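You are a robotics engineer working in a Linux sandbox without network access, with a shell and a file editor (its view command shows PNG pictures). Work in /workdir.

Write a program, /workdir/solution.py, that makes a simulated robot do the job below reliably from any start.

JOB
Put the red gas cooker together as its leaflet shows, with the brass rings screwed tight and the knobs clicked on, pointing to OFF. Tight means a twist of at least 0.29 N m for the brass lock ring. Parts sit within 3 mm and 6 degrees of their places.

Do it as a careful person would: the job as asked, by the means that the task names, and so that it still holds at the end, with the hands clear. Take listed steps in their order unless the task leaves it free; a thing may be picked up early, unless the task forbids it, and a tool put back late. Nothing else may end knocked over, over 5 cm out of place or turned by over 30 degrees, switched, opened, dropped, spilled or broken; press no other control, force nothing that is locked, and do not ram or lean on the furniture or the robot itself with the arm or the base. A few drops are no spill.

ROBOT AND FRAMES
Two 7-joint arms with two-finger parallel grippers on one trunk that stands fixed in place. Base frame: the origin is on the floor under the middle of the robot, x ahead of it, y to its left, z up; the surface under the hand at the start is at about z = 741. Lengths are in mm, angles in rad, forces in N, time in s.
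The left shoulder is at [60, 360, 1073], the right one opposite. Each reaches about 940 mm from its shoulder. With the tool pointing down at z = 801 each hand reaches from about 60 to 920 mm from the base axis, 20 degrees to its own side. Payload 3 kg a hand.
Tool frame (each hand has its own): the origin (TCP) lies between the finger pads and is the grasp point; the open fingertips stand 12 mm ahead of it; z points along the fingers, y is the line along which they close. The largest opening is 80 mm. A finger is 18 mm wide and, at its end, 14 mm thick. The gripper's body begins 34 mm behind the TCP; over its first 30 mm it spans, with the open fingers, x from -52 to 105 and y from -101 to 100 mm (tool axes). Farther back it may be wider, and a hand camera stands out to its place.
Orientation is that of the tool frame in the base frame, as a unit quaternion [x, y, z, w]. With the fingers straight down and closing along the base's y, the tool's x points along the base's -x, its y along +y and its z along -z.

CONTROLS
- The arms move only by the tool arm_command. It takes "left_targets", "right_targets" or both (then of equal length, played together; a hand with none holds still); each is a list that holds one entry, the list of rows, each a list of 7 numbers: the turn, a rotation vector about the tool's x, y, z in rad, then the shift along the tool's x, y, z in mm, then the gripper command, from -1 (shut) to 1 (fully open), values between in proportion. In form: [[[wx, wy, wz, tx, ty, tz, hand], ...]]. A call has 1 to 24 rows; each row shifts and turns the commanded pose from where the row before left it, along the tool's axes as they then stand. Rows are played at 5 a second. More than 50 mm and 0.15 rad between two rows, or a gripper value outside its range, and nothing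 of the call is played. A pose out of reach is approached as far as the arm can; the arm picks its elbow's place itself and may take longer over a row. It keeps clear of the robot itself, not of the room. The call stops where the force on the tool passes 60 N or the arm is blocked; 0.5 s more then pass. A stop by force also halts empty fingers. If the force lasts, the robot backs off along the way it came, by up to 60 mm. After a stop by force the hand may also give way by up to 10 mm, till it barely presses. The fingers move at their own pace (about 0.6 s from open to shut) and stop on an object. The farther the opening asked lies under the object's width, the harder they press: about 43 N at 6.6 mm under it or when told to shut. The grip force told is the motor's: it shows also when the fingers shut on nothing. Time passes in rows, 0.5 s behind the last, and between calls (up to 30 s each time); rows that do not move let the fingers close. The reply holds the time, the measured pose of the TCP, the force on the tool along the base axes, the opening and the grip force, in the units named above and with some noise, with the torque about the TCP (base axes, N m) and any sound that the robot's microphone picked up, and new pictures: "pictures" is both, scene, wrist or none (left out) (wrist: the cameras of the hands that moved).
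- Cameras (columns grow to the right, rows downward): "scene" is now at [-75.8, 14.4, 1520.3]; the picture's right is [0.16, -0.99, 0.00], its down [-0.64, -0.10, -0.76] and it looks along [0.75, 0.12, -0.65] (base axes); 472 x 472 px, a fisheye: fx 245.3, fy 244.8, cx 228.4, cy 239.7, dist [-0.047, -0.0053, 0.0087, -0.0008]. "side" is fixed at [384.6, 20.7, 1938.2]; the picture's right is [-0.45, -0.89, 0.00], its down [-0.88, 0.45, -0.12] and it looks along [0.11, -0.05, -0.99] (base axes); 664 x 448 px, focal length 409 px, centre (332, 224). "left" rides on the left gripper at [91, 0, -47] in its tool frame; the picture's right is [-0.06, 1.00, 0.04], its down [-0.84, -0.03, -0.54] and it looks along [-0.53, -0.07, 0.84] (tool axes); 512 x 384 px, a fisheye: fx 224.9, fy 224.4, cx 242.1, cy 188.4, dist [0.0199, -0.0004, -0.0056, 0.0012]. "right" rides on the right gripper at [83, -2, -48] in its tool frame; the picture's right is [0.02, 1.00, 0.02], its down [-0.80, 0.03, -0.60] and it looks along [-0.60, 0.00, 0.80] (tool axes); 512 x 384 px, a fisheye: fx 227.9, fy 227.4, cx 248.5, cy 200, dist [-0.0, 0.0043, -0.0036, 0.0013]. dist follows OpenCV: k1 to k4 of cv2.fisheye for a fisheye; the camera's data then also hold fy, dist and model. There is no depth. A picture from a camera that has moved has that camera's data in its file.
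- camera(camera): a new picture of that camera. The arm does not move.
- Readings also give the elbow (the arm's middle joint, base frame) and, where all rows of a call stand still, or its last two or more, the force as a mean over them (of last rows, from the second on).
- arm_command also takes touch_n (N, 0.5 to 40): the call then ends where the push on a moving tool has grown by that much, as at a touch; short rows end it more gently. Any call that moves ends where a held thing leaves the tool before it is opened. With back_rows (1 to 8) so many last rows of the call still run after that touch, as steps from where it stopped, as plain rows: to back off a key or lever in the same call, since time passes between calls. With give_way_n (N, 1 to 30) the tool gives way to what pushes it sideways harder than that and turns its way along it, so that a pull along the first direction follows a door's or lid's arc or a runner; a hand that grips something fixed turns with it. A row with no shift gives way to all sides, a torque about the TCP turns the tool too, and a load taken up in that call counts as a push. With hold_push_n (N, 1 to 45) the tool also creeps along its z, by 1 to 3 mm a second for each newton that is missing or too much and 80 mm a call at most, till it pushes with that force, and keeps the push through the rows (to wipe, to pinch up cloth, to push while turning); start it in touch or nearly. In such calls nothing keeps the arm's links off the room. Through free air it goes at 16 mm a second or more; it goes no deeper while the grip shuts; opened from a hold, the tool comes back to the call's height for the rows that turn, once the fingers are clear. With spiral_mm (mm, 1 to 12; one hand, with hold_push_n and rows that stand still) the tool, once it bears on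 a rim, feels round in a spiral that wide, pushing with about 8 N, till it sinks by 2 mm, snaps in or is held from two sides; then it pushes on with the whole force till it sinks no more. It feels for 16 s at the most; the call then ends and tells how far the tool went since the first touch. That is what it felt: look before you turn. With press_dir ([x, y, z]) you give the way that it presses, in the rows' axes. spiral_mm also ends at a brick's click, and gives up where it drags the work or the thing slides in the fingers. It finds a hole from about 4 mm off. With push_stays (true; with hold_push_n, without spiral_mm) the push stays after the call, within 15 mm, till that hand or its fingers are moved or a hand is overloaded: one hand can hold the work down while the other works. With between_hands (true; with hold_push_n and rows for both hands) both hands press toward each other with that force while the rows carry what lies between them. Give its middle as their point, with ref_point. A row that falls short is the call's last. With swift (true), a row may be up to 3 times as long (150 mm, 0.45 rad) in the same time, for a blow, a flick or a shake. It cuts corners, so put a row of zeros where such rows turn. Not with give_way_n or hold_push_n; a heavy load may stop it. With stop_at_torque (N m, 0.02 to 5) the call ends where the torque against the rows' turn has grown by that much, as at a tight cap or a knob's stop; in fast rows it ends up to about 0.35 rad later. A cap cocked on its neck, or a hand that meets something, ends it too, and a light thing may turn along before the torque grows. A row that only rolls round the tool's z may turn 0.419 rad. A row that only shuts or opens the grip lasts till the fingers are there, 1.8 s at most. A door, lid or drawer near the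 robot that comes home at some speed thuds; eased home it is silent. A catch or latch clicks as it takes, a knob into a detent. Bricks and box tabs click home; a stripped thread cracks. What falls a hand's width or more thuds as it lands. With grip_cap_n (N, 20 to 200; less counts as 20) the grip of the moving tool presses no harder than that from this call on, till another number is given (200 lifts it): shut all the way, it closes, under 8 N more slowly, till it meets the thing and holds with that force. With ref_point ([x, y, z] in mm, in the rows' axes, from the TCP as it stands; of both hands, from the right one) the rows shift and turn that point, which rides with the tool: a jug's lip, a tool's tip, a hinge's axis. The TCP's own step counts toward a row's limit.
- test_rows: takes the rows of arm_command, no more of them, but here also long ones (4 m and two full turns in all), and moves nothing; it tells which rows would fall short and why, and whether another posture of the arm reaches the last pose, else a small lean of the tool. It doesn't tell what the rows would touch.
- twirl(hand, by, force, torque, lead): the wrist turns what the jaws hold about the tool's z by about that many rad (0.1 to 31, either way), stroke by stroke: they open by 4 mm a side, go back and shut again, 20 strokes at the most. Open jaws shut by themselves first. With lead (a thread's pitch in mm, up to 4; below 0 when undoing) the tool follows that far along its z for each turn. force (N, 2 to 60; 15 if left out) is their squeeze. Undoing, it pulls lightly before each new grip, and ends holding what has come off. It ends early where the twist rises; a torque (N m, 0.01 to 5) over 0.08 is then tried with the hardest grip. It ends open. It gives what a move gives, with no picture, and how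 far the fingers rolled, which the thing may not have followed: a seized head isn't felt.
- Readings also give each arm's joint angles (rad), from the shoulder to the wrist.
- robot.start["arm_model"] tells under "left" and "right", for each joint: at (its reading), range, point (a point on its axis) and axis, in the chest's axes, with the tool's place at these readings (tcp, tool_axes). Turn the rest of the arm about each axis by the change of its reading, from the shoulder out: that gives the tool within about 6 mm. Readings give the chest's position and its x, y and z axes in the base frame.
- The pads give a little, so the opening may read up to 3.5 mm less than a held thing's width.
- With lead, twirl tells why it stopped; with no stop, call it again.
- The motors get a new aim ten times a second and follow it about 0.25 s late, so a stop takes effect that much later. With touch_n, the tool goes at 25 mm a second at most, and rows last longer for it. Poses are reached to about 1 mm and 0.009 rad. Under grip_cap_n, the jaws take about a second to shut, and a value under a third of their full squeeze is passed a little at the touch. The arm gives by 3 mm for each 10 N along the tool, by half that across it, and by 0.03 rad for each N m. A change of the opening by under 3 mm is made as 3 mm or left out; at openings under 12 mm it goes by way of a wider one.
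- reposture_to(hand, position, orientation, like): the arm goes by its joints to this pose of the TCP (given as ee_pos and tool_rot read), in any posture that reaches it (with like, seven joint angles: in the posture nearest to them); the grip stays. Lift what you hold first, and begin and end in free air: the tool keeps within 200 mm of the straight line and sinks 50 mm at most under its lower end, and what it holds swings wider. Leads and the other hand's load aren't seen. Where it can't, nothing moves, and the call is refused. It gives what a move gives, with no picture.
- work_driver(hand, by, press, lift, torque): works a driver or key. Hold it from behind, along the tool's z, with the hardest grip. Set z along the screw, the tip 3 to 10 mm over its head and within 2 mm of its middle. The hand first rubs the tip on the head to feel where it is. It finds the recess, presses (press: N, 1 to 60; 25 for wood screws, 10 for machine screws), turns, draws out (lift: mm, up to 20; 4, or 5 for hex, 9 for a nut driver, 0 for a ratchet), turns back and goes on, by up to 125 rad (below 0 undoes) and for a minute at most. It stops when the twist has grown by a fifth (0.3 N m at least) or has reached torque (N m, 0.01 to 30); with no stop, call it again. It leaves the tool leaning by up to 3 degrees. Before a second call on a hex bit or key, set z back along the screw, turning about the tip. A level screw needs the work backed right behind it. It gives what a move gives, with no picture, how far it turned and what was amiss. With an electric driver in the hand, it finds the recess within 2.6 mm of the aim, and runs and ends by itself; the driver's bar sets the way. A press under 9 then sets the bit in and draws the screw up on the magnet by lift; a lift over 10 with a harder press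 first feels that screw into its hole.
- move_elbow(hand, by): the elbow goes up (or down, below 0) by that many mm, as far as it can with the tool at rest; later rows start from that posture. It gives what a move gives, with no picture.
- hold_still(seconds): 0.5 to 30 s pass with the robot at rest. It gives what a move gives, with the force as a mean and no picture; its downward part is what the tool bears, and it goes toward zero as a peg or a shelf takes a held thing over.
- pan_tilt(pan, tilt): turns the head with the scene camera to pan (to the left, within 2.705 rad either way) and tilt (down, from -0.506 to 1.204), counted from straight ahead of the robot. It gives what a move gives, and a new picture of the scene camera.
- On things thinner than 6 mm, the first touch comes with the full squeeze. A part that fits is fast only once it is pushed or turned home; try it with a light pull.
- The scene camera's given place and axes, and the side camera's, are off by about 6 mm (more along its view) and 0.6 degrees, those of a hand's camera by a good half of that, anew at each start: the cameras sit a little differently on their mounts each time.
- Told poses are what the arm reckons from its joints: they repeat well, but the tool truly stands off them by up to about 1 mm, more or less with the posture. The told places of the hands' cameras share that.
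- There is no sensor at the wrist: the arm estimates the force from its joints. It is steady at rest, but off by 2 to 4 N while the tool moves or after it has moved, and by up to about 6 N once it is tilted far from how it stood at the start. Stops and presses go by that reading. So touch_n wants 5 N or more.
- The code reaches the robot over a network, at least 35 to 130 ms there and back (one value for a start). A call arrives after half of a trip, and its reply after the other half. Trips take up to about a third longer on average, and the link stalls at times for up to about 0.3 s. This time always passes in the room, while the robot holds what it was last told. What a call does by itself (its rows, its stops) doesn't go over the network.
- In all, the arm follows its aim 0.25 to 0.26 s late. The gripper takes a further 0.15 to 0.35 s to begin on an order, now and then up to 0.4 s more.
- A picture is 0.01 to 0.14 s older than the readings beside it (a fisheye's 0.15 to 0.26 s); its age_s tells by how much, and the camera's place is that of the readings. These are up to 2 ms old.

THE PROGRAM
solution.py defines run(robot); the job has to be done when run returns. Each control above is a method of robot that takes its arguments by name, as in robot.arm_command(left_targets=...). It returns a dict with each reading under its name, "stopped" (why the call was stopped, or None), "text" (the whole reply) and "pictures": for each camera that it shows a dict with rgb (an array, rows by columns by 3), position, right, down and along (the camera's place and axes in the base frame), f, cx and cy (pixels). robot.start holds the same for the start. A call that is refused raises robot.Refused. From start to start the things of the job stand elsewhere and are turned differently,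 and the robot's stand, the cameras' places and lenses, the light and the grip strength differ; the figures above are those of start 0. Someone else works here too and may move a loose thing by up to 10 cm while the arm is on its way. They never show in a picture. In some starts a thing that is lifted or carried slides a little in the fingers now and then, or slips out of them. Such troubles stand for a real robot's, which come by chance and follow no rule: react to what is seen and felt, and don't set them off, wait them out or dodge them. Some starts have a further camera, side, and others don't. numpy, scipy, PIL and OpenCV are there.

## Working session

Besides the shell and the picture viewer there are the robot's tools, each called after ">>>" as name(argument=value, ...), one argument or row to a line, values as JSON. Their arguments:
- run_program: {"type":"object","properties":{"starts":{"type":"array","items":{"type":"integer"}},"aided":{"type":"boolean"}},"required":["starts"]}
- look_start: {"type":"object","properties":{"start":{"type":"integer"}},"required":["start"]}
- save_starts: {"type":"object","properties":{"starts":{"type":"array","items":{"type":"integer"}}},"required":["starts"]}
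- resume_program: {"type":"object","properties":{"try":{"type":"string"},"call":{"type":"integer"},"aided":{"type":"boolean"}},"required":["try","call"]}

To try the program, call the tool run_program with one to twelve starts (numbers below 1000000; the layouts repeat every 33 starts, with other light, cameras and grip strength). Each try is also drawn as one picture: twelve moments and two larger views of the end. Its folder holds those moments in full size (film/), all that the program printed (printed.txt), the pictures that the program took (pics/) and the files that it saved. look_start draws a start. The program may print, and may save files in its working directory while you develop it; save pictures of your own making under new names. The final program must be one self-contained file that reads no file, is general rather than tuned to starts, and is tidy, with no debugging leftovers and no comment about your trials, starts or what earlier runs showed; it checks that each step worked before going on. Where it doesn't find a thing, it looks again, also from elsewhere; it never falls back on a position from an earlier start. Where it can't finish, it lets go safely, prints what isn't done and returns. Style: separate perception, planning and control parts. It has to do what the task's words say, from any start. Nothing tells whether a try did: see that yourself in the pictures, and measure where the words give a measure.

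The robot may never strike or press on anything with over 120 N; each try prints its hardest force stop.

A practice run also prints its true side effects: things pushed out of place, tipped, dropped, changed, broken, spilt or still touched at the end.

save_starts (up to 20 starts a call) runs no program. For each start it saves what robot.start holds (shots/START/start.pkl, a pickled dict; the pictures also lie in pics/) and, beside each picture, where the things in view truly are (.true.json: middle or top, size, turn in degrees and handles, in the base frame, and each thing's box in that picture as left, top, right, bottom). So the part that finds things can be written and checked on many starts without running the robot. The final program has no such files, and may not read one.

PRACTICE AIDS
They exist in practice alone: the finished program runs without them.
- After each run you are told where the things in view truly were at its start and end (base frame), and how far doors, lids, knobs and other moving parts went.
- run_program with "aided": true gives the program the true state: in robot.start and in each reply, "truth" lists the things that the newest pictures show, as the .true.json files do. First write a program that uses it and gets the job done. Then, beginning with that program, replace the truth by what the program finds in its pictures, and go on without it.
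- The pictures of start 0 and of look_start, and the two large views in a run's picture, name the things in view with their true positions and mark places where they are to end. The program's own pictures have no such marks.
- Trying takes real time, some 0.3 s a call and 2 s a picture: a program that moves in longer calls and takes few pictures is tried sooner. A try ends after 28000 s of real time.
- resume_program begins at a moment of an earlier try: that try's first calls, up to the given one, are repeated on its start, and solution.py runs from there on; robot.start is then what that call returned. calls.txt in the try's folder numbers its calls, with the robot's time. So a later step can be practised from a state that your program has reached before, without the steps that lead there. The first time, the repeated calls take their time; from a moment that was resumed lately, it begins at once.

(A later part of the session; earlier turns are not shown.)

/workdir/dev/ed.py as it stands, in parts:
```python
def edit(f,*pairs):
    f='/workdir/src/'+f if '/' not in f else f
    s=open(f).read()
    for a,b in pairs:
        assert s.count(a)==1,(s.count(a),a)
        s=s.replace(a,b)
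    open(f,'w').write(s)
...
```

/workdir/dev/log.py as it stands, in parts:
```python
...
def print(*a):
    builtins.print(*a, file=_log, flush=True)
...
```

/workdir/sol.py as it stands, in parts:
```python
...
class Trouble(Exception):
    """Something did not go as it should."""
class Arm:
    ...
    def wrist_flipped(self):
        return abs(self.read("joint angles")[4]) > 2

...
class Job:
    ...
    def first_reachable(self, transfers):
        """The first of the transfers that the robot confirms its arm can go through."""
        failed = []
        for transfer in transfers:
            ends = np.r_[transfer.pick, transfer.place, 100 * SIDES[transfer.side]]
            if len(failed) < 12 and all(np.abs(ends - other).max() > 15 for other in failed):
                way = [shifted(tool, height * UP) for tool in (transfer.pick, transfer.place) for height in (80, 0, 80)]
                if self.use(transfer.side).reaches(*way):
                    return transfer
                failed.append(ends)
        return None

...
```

```bash
cd /workdir && cat src/d_planning.py
```

```text
# ======================================================================================================
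# Planning
# ======================================================================================================

SHOULDER = np.array([60.0, 360.0, 1073.0])
UPPER_ARM, FOREARM, HAND_LENGTH, WRIST_OFFSET = 326.0, 393.0, 207.0, 88.0
SOLID = -50.0                                     # the inner radius of a tube that has no bore


def shoulder(side):
    return SHOULDER * [1, SIDES[side], 1]


def bearing(side, points):
    """The azimuth of points as seen from a shoulder."""
    way = np.asarray(points)[..., :2] - shoulder(side)[:2]
    return np.degrees(np.arctan2(way[..., 1], way[..., 0]))


def wound(side, tools):
    """The poses with their azimuths wound into the range of that arm's wrist."""
    tools = np.array(tools, float)
    middle = bearing(side, tools) + 135 * SIDES[side]
    tools[..., 3] = middle + wrap(tools[..., 3] - middle)
    return tools


def ramp(value, easy, limit):
    return np.maximum((value - easy) / (limit - easy), 0)


def posture(side, tools):
    """The wrist's distance from the shoulder at these poses, and its bend, sideways tilt and twist."""
    along = tool_frame(tools)[..., :3, 2]
    flange = tools[..., :3] - HAND_LENGTH * along
    outward = unit((flange - shoulder(side)) * [1, 1, 0])
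    forward = (outward * along).sum(-1)
    wrist = flange - shoulder(side) - WRIST_OFFSET * unit(outward - forward[..., None] * along)
    reach = np.linalg.norm(wrist, axis=-1)
    at_wrist = np.arccos(np.clip((reach ** 2 + FOREARM ** 2 - UPPER_ARM ** 2) / (2 * reach * FOREARM), -1, 1))
    bend = 78 - np.degrees(at_wrist - np.arcsin(wrist[..., 2] / reach) + np.arctan2(forward, -along[..., 2]))
    sideways = np.degrees(np.arcsin(np.cross(outward, along)[..., 2]))
    return reach, bend, sideways, SIDES[side] * (tools[..., 3] - bearing(side, flange))


def strain(side, tools):
    """How awkward poses are for an arm: 0 is easy, and from 1 on they are out of its range."""
    reach, bend, sideways, twist = posture(side, tools)
    across = -SIDES[side] * apply(tool_frame(tools), [-HAND_LENGTH * UP])[..., 0, 1]
    return np.max([ramp(reach, 660, 714), ramp(reach, 340, 260), ramp(bend, 10, -26), ramp(twist, 5, -18),
                   ramp(twist, 260, 288), ramp(np.abs(sideways), 8, 40), ramp(across, 0, 280)], 0)


def flip_risk(side, start, goal):
    """How near the wrist comes to flipping over between two poses: 0 is safe, and from 1 on it does."""
    _, bend, sideways, _ = posture(side, shifted(np.linspace(start, goal, 12), 60 * UP))
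    crossing = sideways[:-1] * sideways[1:] < 0
    return np.max(crossing * ramp(bend[1:], 5, -15))


@dataclass
class Grip:
    tool: np.ndarray                              # the tool's pose in the part's frame
    width: float                                  # of what is between the pads
    opening: float
    cost: float

    def poses(self, side, frames):
        """The tool's poses for a part at each of these frames."""
        return wound(side, tool_pose(frames @ tool_frame(self.tool), 0))


# The wall of a bowl slopes, so the hand rolls while it takes it up: the fingertips' radius and height, and the roll.
BOWL_PINCH = [(52.8, 6.6, 14), (52.8, 9, 26), (52.8, 27, 36)]
BOWL_LEVEL = (52.6, 8.3, 40)


def bowl_pose(size, way, radius, height, roll):
    tool = pose([-size * radius, 0, size * height], -90 * way, 0, roll * way)
    return shifted(tool, -FINGERTIP * tool_frame(tool)[:3, 2])


def grips(kind, size, fitting=True):
    """The ways to hold a kind of part. Across a prong a stand may droop, so that grip will not do for fitting it."""
    def over(height, lean):
        return height + FINGERTIP * np.cos(np.radians(lean)) + 9 * abs(np.sin(np.radians(lean)))

    if kind is BOWL:
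        return [Grip(bowl_pose(size, way, *BOWL_LEVEL), 2.5, 17, 0) for way in (-1, 1)]
    if kind is KNOB:
        by_ridge = [Grip(pose([0, 0, over(14.6 * size + 2, lean)], azimuth, lean), 11.5 * size, 28, lean / 100)
                    for azimuth in (0, 180) for lean in (0, 12, 22, 32)]
        return by_ridge + [Grip(pose([0, 0, over(4, 22)], azimuth, 22), 32 * size, 48, 0.9)
                           for azimuth in (-135, -90, -45, 45, 90, 135)]
    if kind is STAND:
        along = [Grip(pose([-51.5 * size, 0, over(51 * size, lean)], azimuth, lean), 45 * size, 45 * size + 16,
                      abs(lean - 10) / 150) for azimuth in (-90, 90) for lean in (-22, -12, 0, 12, 22, 32)]
        across = [Grip(pose([-43 * size, 0, over(48 * size, lean)], azimuth, lean), 6 * size, 26, 0.8)
                  for azimuth, lean in ((0, 22), (0, 32), (180, -12), (180, -25))]
        return along if fitting else along + across
    width = 2 * size * kind.radius
    heights = {"ring": [4], "spreader": [3, 10], "cover": [2]}[kind.family]
    return [Grip(pose([0, 0, over(height, lean)], 0, lean), width, min(width + 15, 80), (abs(lean - 22) + 3 * height) / 100)
            for height in heights for lean in (0, 12, 22, 30, 38)]


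def tubes_at(frame, size, tubes):
    """Upright tubes in the room. Each is given by its foot, its inner and outer radius, and its height."""
    return [(apply(frame, [tube[:3]])[0], *tube[3:]) for tube in size * np.array(tubes)]


def hull(part, size):
    """A part as upright tubes."""
    kind = part.kind
    if part.askew():
        points = apply(part.frame, corners(kind, size))
        foot = np.r_[(points.min(0) + points.max(0))[:2] / 2, points[:, 2].min()]
        return [(foot, SOLID, np.linalg.norm((points - foot)[:, :2], axis=1).max(), np.ptp(points[:, 2]))]
    if kind is STAND:
        legs = [(*foot, 0, SOLID, 9, kind.height) for foot in 67 * np.r_[np.eye(2), -np.eye(2)]]
        return tubes_at(part.frame, size, legs + [(0, 0, 0, SOLID, kind.radius, 24), (0, 0, 0, SOLID, 58, kind.height)])
    return tubes_at(part.frame, size, [(0, 0, 0, 53 if kind is BOWL else SOLID, kind.radius, kind.height)])


class Obstacles:
    """The things that the hand has to keep clear of, as simple shapes."""

    def __init__(self, scene, ignored=()):
        self.scene = scene
        posts = [(*socket, 0, SOLID, 8, 6) for socket in SOCKETS]
        posts += [(*spindle, 0, SOLID, 6, SPINDLE_HEIGHT) for spindle in SPINDLES.values()]
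        posts += [(*burner, 0, SOLID, 15, TUBE_HEIGHT) for burner in BURNERS.values()]
        self.tubes = tubes_at(scene.cooker, scene.size, posts)
        self.tubes += [tube for part in scene.parts if part not in ignored for tube in hull(part, scene.size)]
        self.clutter = Plan.STEP * cv2.distanceTransform((~scene.clutter).astype(np.uint8), cv2.DIST_L2, 3).clip(0, 200)

    def to_things(self, points):
        """The distance of each point from the nearest part, post or the leaflet."""
        frame, size = self.scene.leaflet
        x, y, z = np.moveaxis(apply(np.linalg.inv(frame), points), -1, 0)
        depth, half, height = size * LEAFLET_CORNER
        gaps = np.max([(z * depth - x * height) / np.hypot(depth, height), np.abs(y) - half, z - height], 0) - 14
        for foot, inner, outer, height in self.tubes:
            radius = np.hypot(points[..., 0] - foot[0], points[..., 1] - foot[1])
            gaps = np.minimum(gaps, np.maximum(np.maximum(radius - outer, inner - radius), points[..., 2] - foot[2] - height))
        return gaps

    def to_cooker(self, points):
        local = apply(np.linalg.inv(self.scene.cooker), points)
        return np.maximum((np.abs(local[..., :2]) - self.scene.size * COOKER_HALF).max(-1), local[..., 2])

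    def to_clutter(self, points):
        cells = (points[..., :2] - Plan.POINTS[0, 0]) / Plan.STEP
        return np.maximum(sample(self.clutter, cells[..., ::-1]), points[..., 2] - self.scene.table - CLUTTER_HEIGHT)

    def heights(self, points, margin):
        """The height of the tallest thing within a margin of each point."""
        scene = self.scene
        frame, size = scene.leaflet
        x, y, _ = np.moveaxis(apply(np.linalg.inv(frame), points), -1, 0)
        depth, half, height = size * LEAFLET_CORNER
        tops = [np.clip((x + margin) / depth, 0, 1) * height * (np.abs(y) < half + margin),
                np.where(self.to_clutter(points * [1, 1, 0]) < margin, CLUTTER_HEIGHT, 18),
                scene.on_cooker(points, margin) * scene.size * COOKER_HEIGHT]
        tops = scene.table + np.max(tops, 0)
        for foot, _, outer, height in self.tubes:
            near = np.hypot(points[..., 0] - foot[0], points[..., 1] - foot[1]) < outer + margin
            tops = np.maximum(tops, near * (foot[2] + height))
        return tops

    def crowding(self, tools, opening):
        """How near the hand comes to things at these poses: 0 is well clear, and from 1 on it may touch."""
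        blocks = hand_blocks(opening)
        pads, rest = (apply(tool_frame(tools), np.concatenate(points)) for points in (blocks[:2], blocks[2:]))
        points = np.concatenate([pads, rest], -2)
        from_cooker = self.to_cooker(pads).min(-1)
        gap = np.min([self.to_things(points).min(-1), self.to_cooker(rest).min(-1),
                      np.where(self.scene.on_cooker(tools), np.inf, from_cooker),
                      rest[..., 2].min(-1) - self.scene.table + 4], 0)
        sunk = np.minimum(from_cooker, pads[..., 2].min(-1) - self.scene.table) < -2
        return np.max([ramp(gap, 14, 2.5), ramp(self.to_clutter(points).min(-1), 14, -3), sunk], 0)


@dataclass
class Transfer:
    """A way to take a part from where it lies to a goal."""
    side: str
    grip: Grip
    pick: np.ndarray
    place: np.ndarray
    cost: float


@dataclass
class Load:
    """A part in a hand."""
    part: Part
    grip: Grip
    frame: np.ndarray                             # of the part, in the tool's axes
    pick: np.ndarray                              # the tool's pose where the part was taken


TAKING_LEANS, LAYING_LEANS = np.array([-50, -46, -42, -22, -12, 0, 20, 32]), np.array([-20, 0, 20, 40, 52, 62, 68])


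def best_first(transfers):
    return sorted((transfer for transfer in transfers if np.isfinite(transfer.cost)), key=lambda transfer: transfer.cost)


def bowl_pinch(size, grip, pick):
    """The poses by which a bowl is taken up, from the pose that would hold it level where it lies."""
    bowl = tool_frame(pick) @ np.linalg.inv(tool_frame(grip.tool))
    steps = [bowl_pose(size, np.sign(grip.tool[5]), *step) for step in BOWL_PINCH]
    return np.array([tool_pose(bowl @ tool_frame(step), pick[3]) for step in steps])


def burden(*measures):
    """A cost from measures that are 0 when all is well and 1 at their limits."""
    return np.where(np.max(measures, 0) < 1, np.sum(np.square(measures), 0), np.inf)


@contextmanager
def supposing(part, frame):
    """Lets a part stand elsewhere for a while, to plan what comes after."""
    true_frame, part.frame = part.frame, frame
    yield
    part.frame = true_frame


class Planner:
    def __init__(self, scene):
        self.scene = scene
        self.setbacks = {side: [] for side in SIDES}

    def doubt(self, side, tools):
        """A cost for poses that are like those at which something has gone wrong."""
        return sum(0.4 * (np.abs(tools - other).max(-1) < 25) for other in self.setbacks[side])

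    def obstacles(self, part):
        """The obstacles for work on a part: neither it nor what it is stacked on counts."""
        stacked = [other for other in self.scene.parts if other.state == "fitted" and part.kind is not KNOB
                   and other.kind.family in ("ring", "spreader", "cover")]
        return Obstacles(self.scene, [part] + stacked)

    def holds(self, part, side, grip, frame, obstacles, lifting, any_yaw=False):
        """The best few poses, each with its cost, for holding a part that stands at this frame."""
        period = 10 if any_yaw else part.kind.period or 10
        tools = grip.poses(side, turned(frame, np.arange(0, 360, period)))
        strains = np.maximum(strain(side, tools), strain(side, shifted(tools, 110 * UP)))
        tools, strains = tools[strains < 1], strains[strains < 1]
        if not len(tools):
            return []
        if part.kind is BOWL and (lifting or any_yaw):
            pinches = np.array([bowl_pinch(self.scene.size, grip, tool) for tool in tools])
            strains = np.maximum(strains, strain(side, pinches[:, 0]))
            crowding = np.max([obstacles.crowding(pinches[:, i], opening)
                               for i, opening in enumerate((grip.opening, 3, 3))], 0)
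        elif part.kind is BOWL:
            crowding = obstacles.crowding(shifted(tools, 3 * UP), 8)
        else:
            crowding = obstacles.crowding(tools, grip.opening if lifting else grip.width + 10)
        costs = burden(strains, crowding) + self.doubt(side, tools)
        return [(tools[i], costs[i]) for i in np.argsort(costs)[:5:2] if np.isfinite(costs[i])]

    def transfers(self, part, goal, fitting=True):
        """The ways to move a part to a goal, best first."""
        at_start, at_goal, found = Obstacles(self.scene, [part]), self.obstacles(part), []
        for side, grip in itertools.product(SIDES, grips(part.kind, self.scene.size, fitting)):
            places = self.holds(part, side, grip, goal, at_goal, False, not fitting)
            picks = self.holds(part, side, grip, part.frame, at_start, True) if places else []
            for (pick, pick_cost), (place, place_cost) in itertools.product(picks, places):
                cost = grip.cost + pick_cost + place_cost + abs(pick[3] - place[3]) / 1500
                found.append(Transfer(side, grip, pick, place, cost + burden(flip_risk(side, pick, place))))
        return best_first(found)

    def first_move(self, places):
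        """The part to begin with and the side that it goes to, so that a step's open places are filled most easily."""
        def cost(part, side):
            return min([transfer.cost for transfer in self.transfers(part, self.scene.seat(part.kind, side))] + [5])

        moves = [(part, side) for kind, side in places for part in self.scene.loose(kind)]
        strays = [move for move in moves if move[0].askew() or self.scene.on_cooker(move[0].frame[:3, 3])]
        if strays:
            return min(strays, key=lambda move: cost(*move))
        totals = []
        for part, side in moves if len(moves) > 1 else []:
            totals.append(cost(part, side))
            with supposing(part, self.scene.seat(part.kind, side)):
                totals[-1] += 1.01 * sum(cost(*move) for move in moves if move[0] is not part and move[1] != side)
        return moves[np.argmin(totals) if totals else 0]

    def free_spots(self, part):
        """Places on the bare table between the arms where a part can be set down, roomiest first."""
        scene, obstacles = self.scene, self.obstacles(part)
        spots = lattice(np.arange(400, 681, 20), np.arange(-260, 261, 20), [scene.table])
        room = np.min([obstacles.to_things(spots), obstacles.to_cooker(spots), obstacles.to_clutter(spots)], 0)
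        room -= scene.size * part.kind.radius
        worth = np.where(room > 8, np.minimum(room, 45) - 0.08 * np.linalg.norm(spots[:, :2] - [520, 0], axis=1), -np.inf)
        while np.isfinite(worth.max()):
            spot = spots[worth.argmax()]
            yield spot
            worth[np.linalg.norm(spots - spot, axis=1) < 70] = -np.inf

    def relays(self, part, seat):
        """The ways to move a part to a free place from which it can go to its seat, best first."""
        found = []
        for spot in itertools.islice(self.free_spots(part), 4):
            for turn in (0, -40, 40) if part.kind.period else (0,):
                goal = upright(spot, yaw_of(seat) + turn)
                with supposing(part, goal):
                    onward = self.transfers(part, seat)
                for transfer in self.transfers(part, goal, fitting=False)[:3] if onward else []:
                    transfer.cost += onward[0].cost
                    found.append(transfer)
        return best_first(found)

    def tumbles(self, part):
        """The ways to take a part by its round side, however it lies, and set it down more nearly upright.

        A cover does not stay on its side, so it has to be turned over in one go. The hand can lean far enough
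        for that only at the cooker's edge; a cover that lies upside down is laid there first.
        """
        scene, obstacles, found = self.scene, Obstacles(self.scene, [part]), []
        width = 2 * scene.size * part.kind.radius
        middle = scene.waist(part)
        spots = list(itertools.islice(self.free_spots(part), 3))
        if part.kind.family == "cover" and tilt_of(part.frame) > 140:
            spots += list(apply(scene.cooker, scene.size * np.array(list(LEDGES.values()))))
        for side in SIDES:
            picks = lattice([0], [0], [0, 3, 6, 9, 12], np.arange(0, 360, 10), TAKING_LEANS, span(30, 10))
            picks = wound(side, shifted(picks, middle))
            axes = part.frame[:3, 2] @ tool_frame(picks)[:, :3, :3]
            usable = (np.abs(axes[:, 1]) < 0.3) & (strain(side, picks) < 1)
            picks, axes = picks[usable], axes[usable]
            if not len(picks):
                continue
            costs = burden(strain(side, picks), 0.9 * obstacles.crowding(picks, width + 12)) + self.doubt(side, picks)
            costs += 2 * np.abs(axes[:, 1]) + ((picks[:, 2] - middle[2]) / 14) ** 2 + np.abs(picks[:, 5]) / 80
            tilts = np.abs(wrap(np.degrees(np.arctan2(axes[:, :1], -axes[:, 2:])) - LAYING_LEANS)).min(1)
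            for i in np.argsort(costs + tilts / 50)[:20:4]:
                grip = Grip(tool_pose(np.linalg.inv(part.frame) @ tool_frame(picks[i]), 0), width, width + 12, 0)
                for spot in spots if np.isfinite(costs[i]) else []:
                    place, cost = self.laying(part, side, grip, picks[i], spot, obstacles)
                    found.append(Transfer(side, grip, picks[i], place, costs[i] + cost))
        return best_first(found)

    def laying(self, part, side, grip, pick, spot, obstacles):
        """The best pose, and its cost, for letting go of a part just over a spot so that it tips upright."""
        held = np.linalg.inv(tool_frame(grip.tool))
        tools = lattice([0], [0], [0], np.arange(0, 360, 15), LAYING_LEANS, [0])
        frames, blocks = tool_frame(tools), hand_blocks(grip.opening)
        bodies = (apply(held, corners(part.kind, self.scene.size)), 0), (blocks[0], 2), (np.concatenate(blocks[4:]), 8)
        tools[:, 2] = np.max([gap - apply(frames, points)[..., 2].min(1) for points, gap in bodies], 0)
        tools = wound(side, shifted(tools, spot))
        flips = [flip_risk(side, pick, tool) for tool in tools]
        costs = burden(strain(side, tools), obstacles.crowding(tools, grip.opening), flips) + self.doubt(side, tools)
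        tilts = tilt_of(frames @ held)
        costs += tilts / 50 + (tools[:, 4] / 75) ** 4 + np.abs(tools[:, 3] - pick[3]) / 1500
        costs += 4 * (tilts < 170) + 0.6 if self.scene.on_cooker(spot) else (tilts - part.kind.tipping).clip(0) / 8
        return tools[costs.argmin()], costs.min()

    def strokes(self, ring, azimuths):
        """The ways to turn a ring on its tube, best first. Each stroke turns clockwise from pick to place."""
        obstacles, found = self.obstacles(ring), []
        for side, grip in itertools.product(SIDES, grips(RING, self.scene.size)):
            tools = grip.poses(side, turned(self.scene.seat(RING, ring.side), np.arange(0, 360, 5)))
            tools = tools[np.argsort(-tools[:, 3])]
            costs = burden(strain(side, tools), 0.9 * obstacles.crowding(tools, grip.width + 10))
            costs += self.doubt(side, tools)
            options = []
            for first, count in itertools.product(range(len(tools)), (7, 9, 12, 15, 18, 24, 30)):
                if first + count < len(tools):
                    cost = costs[first:first + count + 1].max() + 15 / count + abs(tools[first, 3] - azimuths[side]) / 1500
                    options.append(Transfer(side, grip, tools[first], tools[first + count], cost))
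            found.append(min(options, key=lambda stroke: stroke.cost))
        return best_first(found)

    def way_over(self, side, start, goal, load=None):
        """A way from one pose to another that passes over everything. A load is carried no higher than it need be."""
        scene = self.scene
        way = [start, goal]
        for i, end in ((1, start), (-1, goal)):
            behind = (end[:2] - scene.cooker[:2, 3]) @ scene.cooker[:2, 0] - 20
            if behind > 10 and np.linalg.norm(goal[:2] - start[:2]) > 100:
                way.insert(i, shifted(end, -behind * scene.cooker[:3, 0]))
        way = between(way, 25 if load else 35, 8)
        overreach = (posture(side, way)[0] - 690).clip(0)
        way[1:-1, :2] += (overreach[:, None] * unit(shoulder(side)[:2] - way[:, :2]))[1:-1]
        body, margin = np.concatenate(hand_blocks(80)), 32
        if load:
            body = np.concatenate(hand_blocks(load.grip.width) + [apply(load.frame, corners(load.part.kind, scene.size))])
            margin = 10 + 0.2 * load.part.kind.radius
            way[1:-1, 2] = min(start[2], goal[2])
        points = apply(tool_frame(way), body)
        tops = Obstacles(scene, [load.part] if load else []).heights(points, margin)
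        heights = maximum_filter1d(way[:, 2] + (tops + margin - points[..., 2]).max(1), 3).clip(way[:, 2])
        way[:, 2] = np.minimum(np.maximum.accumulate(heights), np.maximum.accumulate(heights[::-1])[::-1])
        return [*way, goal]


def within_reach(side, tool):
    """The pose, drawn toward the middle of the arm's reach as far as the arm needs."""
    for _ in range(60):
        outward = (tool[:3] - shoulder(side)) * [1, 1, 0]
        excess = np.linalg.norm(outward) - 540
        if strain(side, tool) < 0.6 or abs(excess) < 60:
            break
        tool = shifted(tool, -10 * np.sign(excess) * unit(outward))
    return tool


def nearer_side(spot):
    return min(SIDES, key=lambda side: np.linalg.norm(spot[:3] - shoulder(side)))


def rest_pose(side):
    return pose([430, 480 * SIDES[side], 1060], 180 * SIDES[side])


SURVEY_SHIFTS = [(0, 0, 0), (30, 45, -30), (-10, -45, -15)]


def survey_poses(side):
    """Poses from which a hand's camera sees its half of the table."""
    sign = SIDES[side]
    return [pose([x, y * sign, 1030], azimuth * sign)
            for x, y, azimuth in ((470, 400, 180), (470, 100, 180), (720, 120, 170), (760, 380, 180))]


def look_poses(side, spot, z):
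    """Poses at about height z from which a hand's camera sees a spot from three sides."""
    back = (shoulder(side) - spot) * [1, 1, 0]
    slant = np.interp(np.linalg.norm(back), [480, 680], [0, 30])
    return [within_reach(side, pose(np.r_[spot[:2], z - lean / 2] + 2.3 * lean * unit(back),
                                    bearing(side, spot) + turn * SIDES[side], lean))
            for turn, lean in ((180, 0), (90, 0), (15, slant))]


def second_look(side, spot, z, azimuth):
    """A pose from which a spot shows from another side than from this azimuth."""
    return min(look_poses(side, spot, z), key=lambda tool: abs(abs(tool[3] - azimuth) - 115))


def feeling_pose(cooker):
    """A hand, and its pose with the fingertips on a bare spot of the cooker's top."""
    poses = {side: pose(apply(cooker, [np.add(LEDGES[side], [11, 0, FINGERTIP])])[0], 150 * sign) for side, sign in SIDES.items()}
    return min(poses.items(), key=lambda entry: np.linalg.norm(entry[1][:3] - shoulder(entry[0])))
```

```bash
cd /workdir && cat dev/ed.py dev/build.py dev/log.py dev/sum.sh && python - <<'E'
import sys; sys.path.insert(0,'dev')
from ed import *
import inspect
print(inspect.signature(edit))
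E
```

```text
def edit(f,*pairs):
    f='/workdir/src/'+f if '/' not in f else f
    s=open(f).read()
    for a,b in pairs:
        assert s.count(a)==1,(s.count(a),a)
        s=s.replace(a,b)
    open(f,'w').write(s)
def swap(f,start,end,new):
    f='/workdir/src/'+f if '/' not in f else f
    s=open(f).read(); assert s.count(start)==1,(s.count(start),start); a=s.index(start); b=s.index(end,a+1) if end else len(s)
    open(f,'w').write(s[:a]+new+s[b:])
import glob,sys
src=''.join(open(f).read() for f in sorted(glob.glob('/workdir/src/[a-z]_*.py')))
open('/workdir/sol.py','w').write(src.rstrip()+'\n')
open('/workdir/solution.py','w').write(src.rstrip()+'\n'+''.join('\n\n'+open('/workdir/dev/'+f+'.py').read() for f in sys.argv[1:]))
import pickle, time
np.set_printoptions(suppress=True, linewidth=250, precision=1, floatmode="maxprec")
_G = {"n": 0, "truth": [], "job": None}
def _f(v): return "[" + " ".join(f"{x:.1f}" for x in np.ravel(v)) + "]"
def _x(F): return _f(np.r_[F[:3, 3], Rotation.from_matrix(F[:3, :3]).as_rotvec(degrees=True)])
def _wrap(cls, name, after, before=None):
    old = getattr(cls, name)
    def new(self, *a, **k):
        pre = before(self, *a, **k) if before else None
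        out = old(self, *a, **k)
        after(self, out, pre, *a, **k)
        return out
    setattr(cls, name, new)
def _true(name, p):
    T = [t for t in _G["truth"] if t["name"].endswith(name)]
    if not T: return ""
    t = min(T, key=lambda t: np.linalg.norm(np.array(t["centre"]) - p[:3]))
    return f"TRUE d{_f(np.r_[t['centre'][:2], t['foot_top_z'][0]] - p[:3])} yaw {t['yaw'] + 90} tilt {t['tilt']}"
def _moved(self, out, pre, *way, **k):
    e = self.pose() - way[-1]
    extra = self.reply["text"].split("head pan")[-1].split("\n", 1)[1:]
    extra = [l for l in "".join(extra).splitlines() if not l.startswith("stops so far")]
    print(f"   {self.reply['clock']:.1f} {self.side[0]} to {_f(way[-1])} e {_f(e)} F {_f(self.read('ft_force'))} Tz {self.read('torque')[2]} w {self.width()}/{self.opening:.0f}",
          {x: k[x] for x in k if x not in ("step", "turn")} or "", "q" + _f(self.read("joint angles")) if not k else "", "|".join(extra)[:160])
_wrap(Arm, "move", _moved)
class _Spy:
    def __init__(s, r): s.r = r
    def __getattr__(s, n): return getattr(s.r, n)
    def test_rows(s, **k):
        r = s.r.test_rows(**k); _G["test"] = f"{len(list(k.values())[0][0])} rows " + r["text"]; return r
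_wrap(Arm, "reaches", lambda self, out, pre, *way: out or print("  UNREACHABLE", self.side, _f(way[1]), _f(way[-2]), _G["test"].replace("\n", "|")[:400]))
def _shot(self):
    r = self.robot.camera(camera=self.side); _G["truth"] = r.get("truth", []); _G["n"] += 1
    shot = Shot(self.side, r["pictures"][self.side], self.frame(), self.width())
    sc = _G["job"].scene
    state = sc and dict(cooker=sc.cooker, size=sc.size, mounts=sc.mounts, leaflet=sc.leaflet, parts=[(p.kind.name, p.frame, p.state, p.side) for p in sc.parts])
    pickle.dump(dict(shot=(shot.side, {**shot.picture, "rgb": cv2.imencode(".png", np.asarray(shot.picture["rgb"]))[1]}, shot.tool, shot.opening), truth=_G["truth"], scene=state), open(f"s{_G['n']:03d}.pkl", "wb"))
    print("   shot", _G["n"])
    return shot
Arm.shot = _shot
_track = track
def track(*a, **k):
    out = _track(*a, **k); _G.setdefault("q", []).append(round(out[1], 2)); return out
def _q0(): _G["q"] = []
_wrap(Scene, "update_part", lambda s, out, pre, shot, part: print("  PART", part.kind.name, out, _G["q"], _x(np.linalg.inv(pre) @ part.frame), round(yaw_of(part.frame), 1), _true(part.kind.name, part.frame[:3, 3])), lambda s, shot, part: _q0() or part.frame)
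_wrap(Scene, "update_cooker", lambda s, out, pre, *a, **k: print("  COOKER", out, _G["q"], _x(np.linalg.inv(pre) @ s.cooker)), lambda s, *a, **k: _q0() or s.cooker)
_wrap(Scene, "held_frame", lambda s, out, pre, shot, kind, exp, *a: print("  HELD", _G["q"], out is not None and _x(np.linalg.inv(exp) @ out) + f" tilt {tilt_of(shot.tool @ out):.1f}", _true(kind.name, (shot.tool @ (exp if out is None else out))[:3, 3])), lambda *a: _q0())
_wrap(Scene, "frame_at_seat", lambda s, out, pre, shot, kind, side: print("  SEAT", kind.name, side, _G["q"], out is not None and _x(np.linalg.inv(s.seat(kind, side)) @ out), _true(kind.name, s.seat(kind, side)[:3, 3])), lambda *a: _q0())
_search = search_any_way_up
def search_any_way_up(views, known, kind, size, spots, tilts, r):
    F = _search(views, known, kind, size, spots, tilts, r); c = apply(F, [size * kind.height / 2 * UP])[0]; o = sized(all_round(kind), size)
    print("   band", tilts, f"q {match_all(o, views, F):.2f} ev {evidence(o, views, F):.0f} T{tilt_of(F):.0f}", _f(c), "colour", has_colour(views, kind, size, F)); return F
def _ident(s, out, pre, shots, kind, spots):
    T = [(_f(t["centre"]), t["tilt"]) for t in _G["truth"] if t["name"].endswith(kind.name)]
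    print("IDENT", kind.name, _f(spots.mean(0)), out and f"{_f(s.middle(s.parts[-1]))} T{tilt_of(s.parts[-1].frame):.0f} {s.parts[-1].state}", "TRUE", T)
    pickle.dump(spots.astype(np.float32), open(f"spots{_G['n']:03d}.pkl", "wb"))
_wrap(Scene, "identify", _ident)
_wrap(Scene, "forget", lambda s, out, pre, part: print("  FORGET", part.kind.name, _f(s.last_seen[part.kind])))
_wrap(Scene, "take_stock", lambda s, out, pre, *a, **k: print("  STOCK missing", [k.name for k in s.missing().elements()], "size", round(s.size, 3), _x(s.cooker)))
_wrap(Job, "pick", lambda *a: None, lambda s, part, t: print("PICK", part.kind.name, t.side, _f(t.pick), _f(t.place), round(t.cost, 2), "t", max(a.reply["clock"] for a in s.arms.values())))
_wrap(Job, "__init__", lambda s, *a: _G.update(job=s))
_wrap(Trouble, "__init__", lambda s, out, pre, *a: print("TROUBLE", *a))

import builtins
_log = open("log.txt", "w")
def print(*a):
    builtins.print(*a, file=_log, flush=True)
_run = run
def run(robot):
    import traceback
    try: _run(_Spy(robot))
    except Exception: print("CRASH", traceback.format_exc())
    builtins.print("".join(l[:110] for l in open("log.txt") if l.startswith(("TROUBLE", "CRASH", "The cooker is", "Not done")))[-500:])
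cd /workdir; for r in runs/$1_*; do echo "== ${r#*_} $(grep -c ^PICK $r/log.txt) picks: $(grep -E "^(TROUBLE|CRASH|Not done|The cooker is|DROP|PICK)" $r/log.txt | awk '/^PICK/{p=$2" "$3;next}{sub("TROUBLE ","");print "("p") "$0}' | cut -c1-75 | uniq -c | sed 's/^ *1 //; s/^ *//' | head -${2:-8} | tr '\n' ';')"; done
(f, *pairs)
```

```bash
cd /workdir && python - <<'E'
import sys; sys.path.insert(0,'dev')
from ed import *
edit('f_job.py',('''        failed = []
        for transfer in transfers:
''','''        if self.arm.wrist_flipped():
            raise Trouble(f"the {self.arm.side} wrist has flipped over")
        failed = []
        for transfer in transfers:
'''))
E
python dev/build.py log && python -c "import sol" && python -m pyflakes sol.py 2>&1 | head; awk 'length>120' sol.py | wc -l
```

```text
python3.13: No module named pyflakes
12
```

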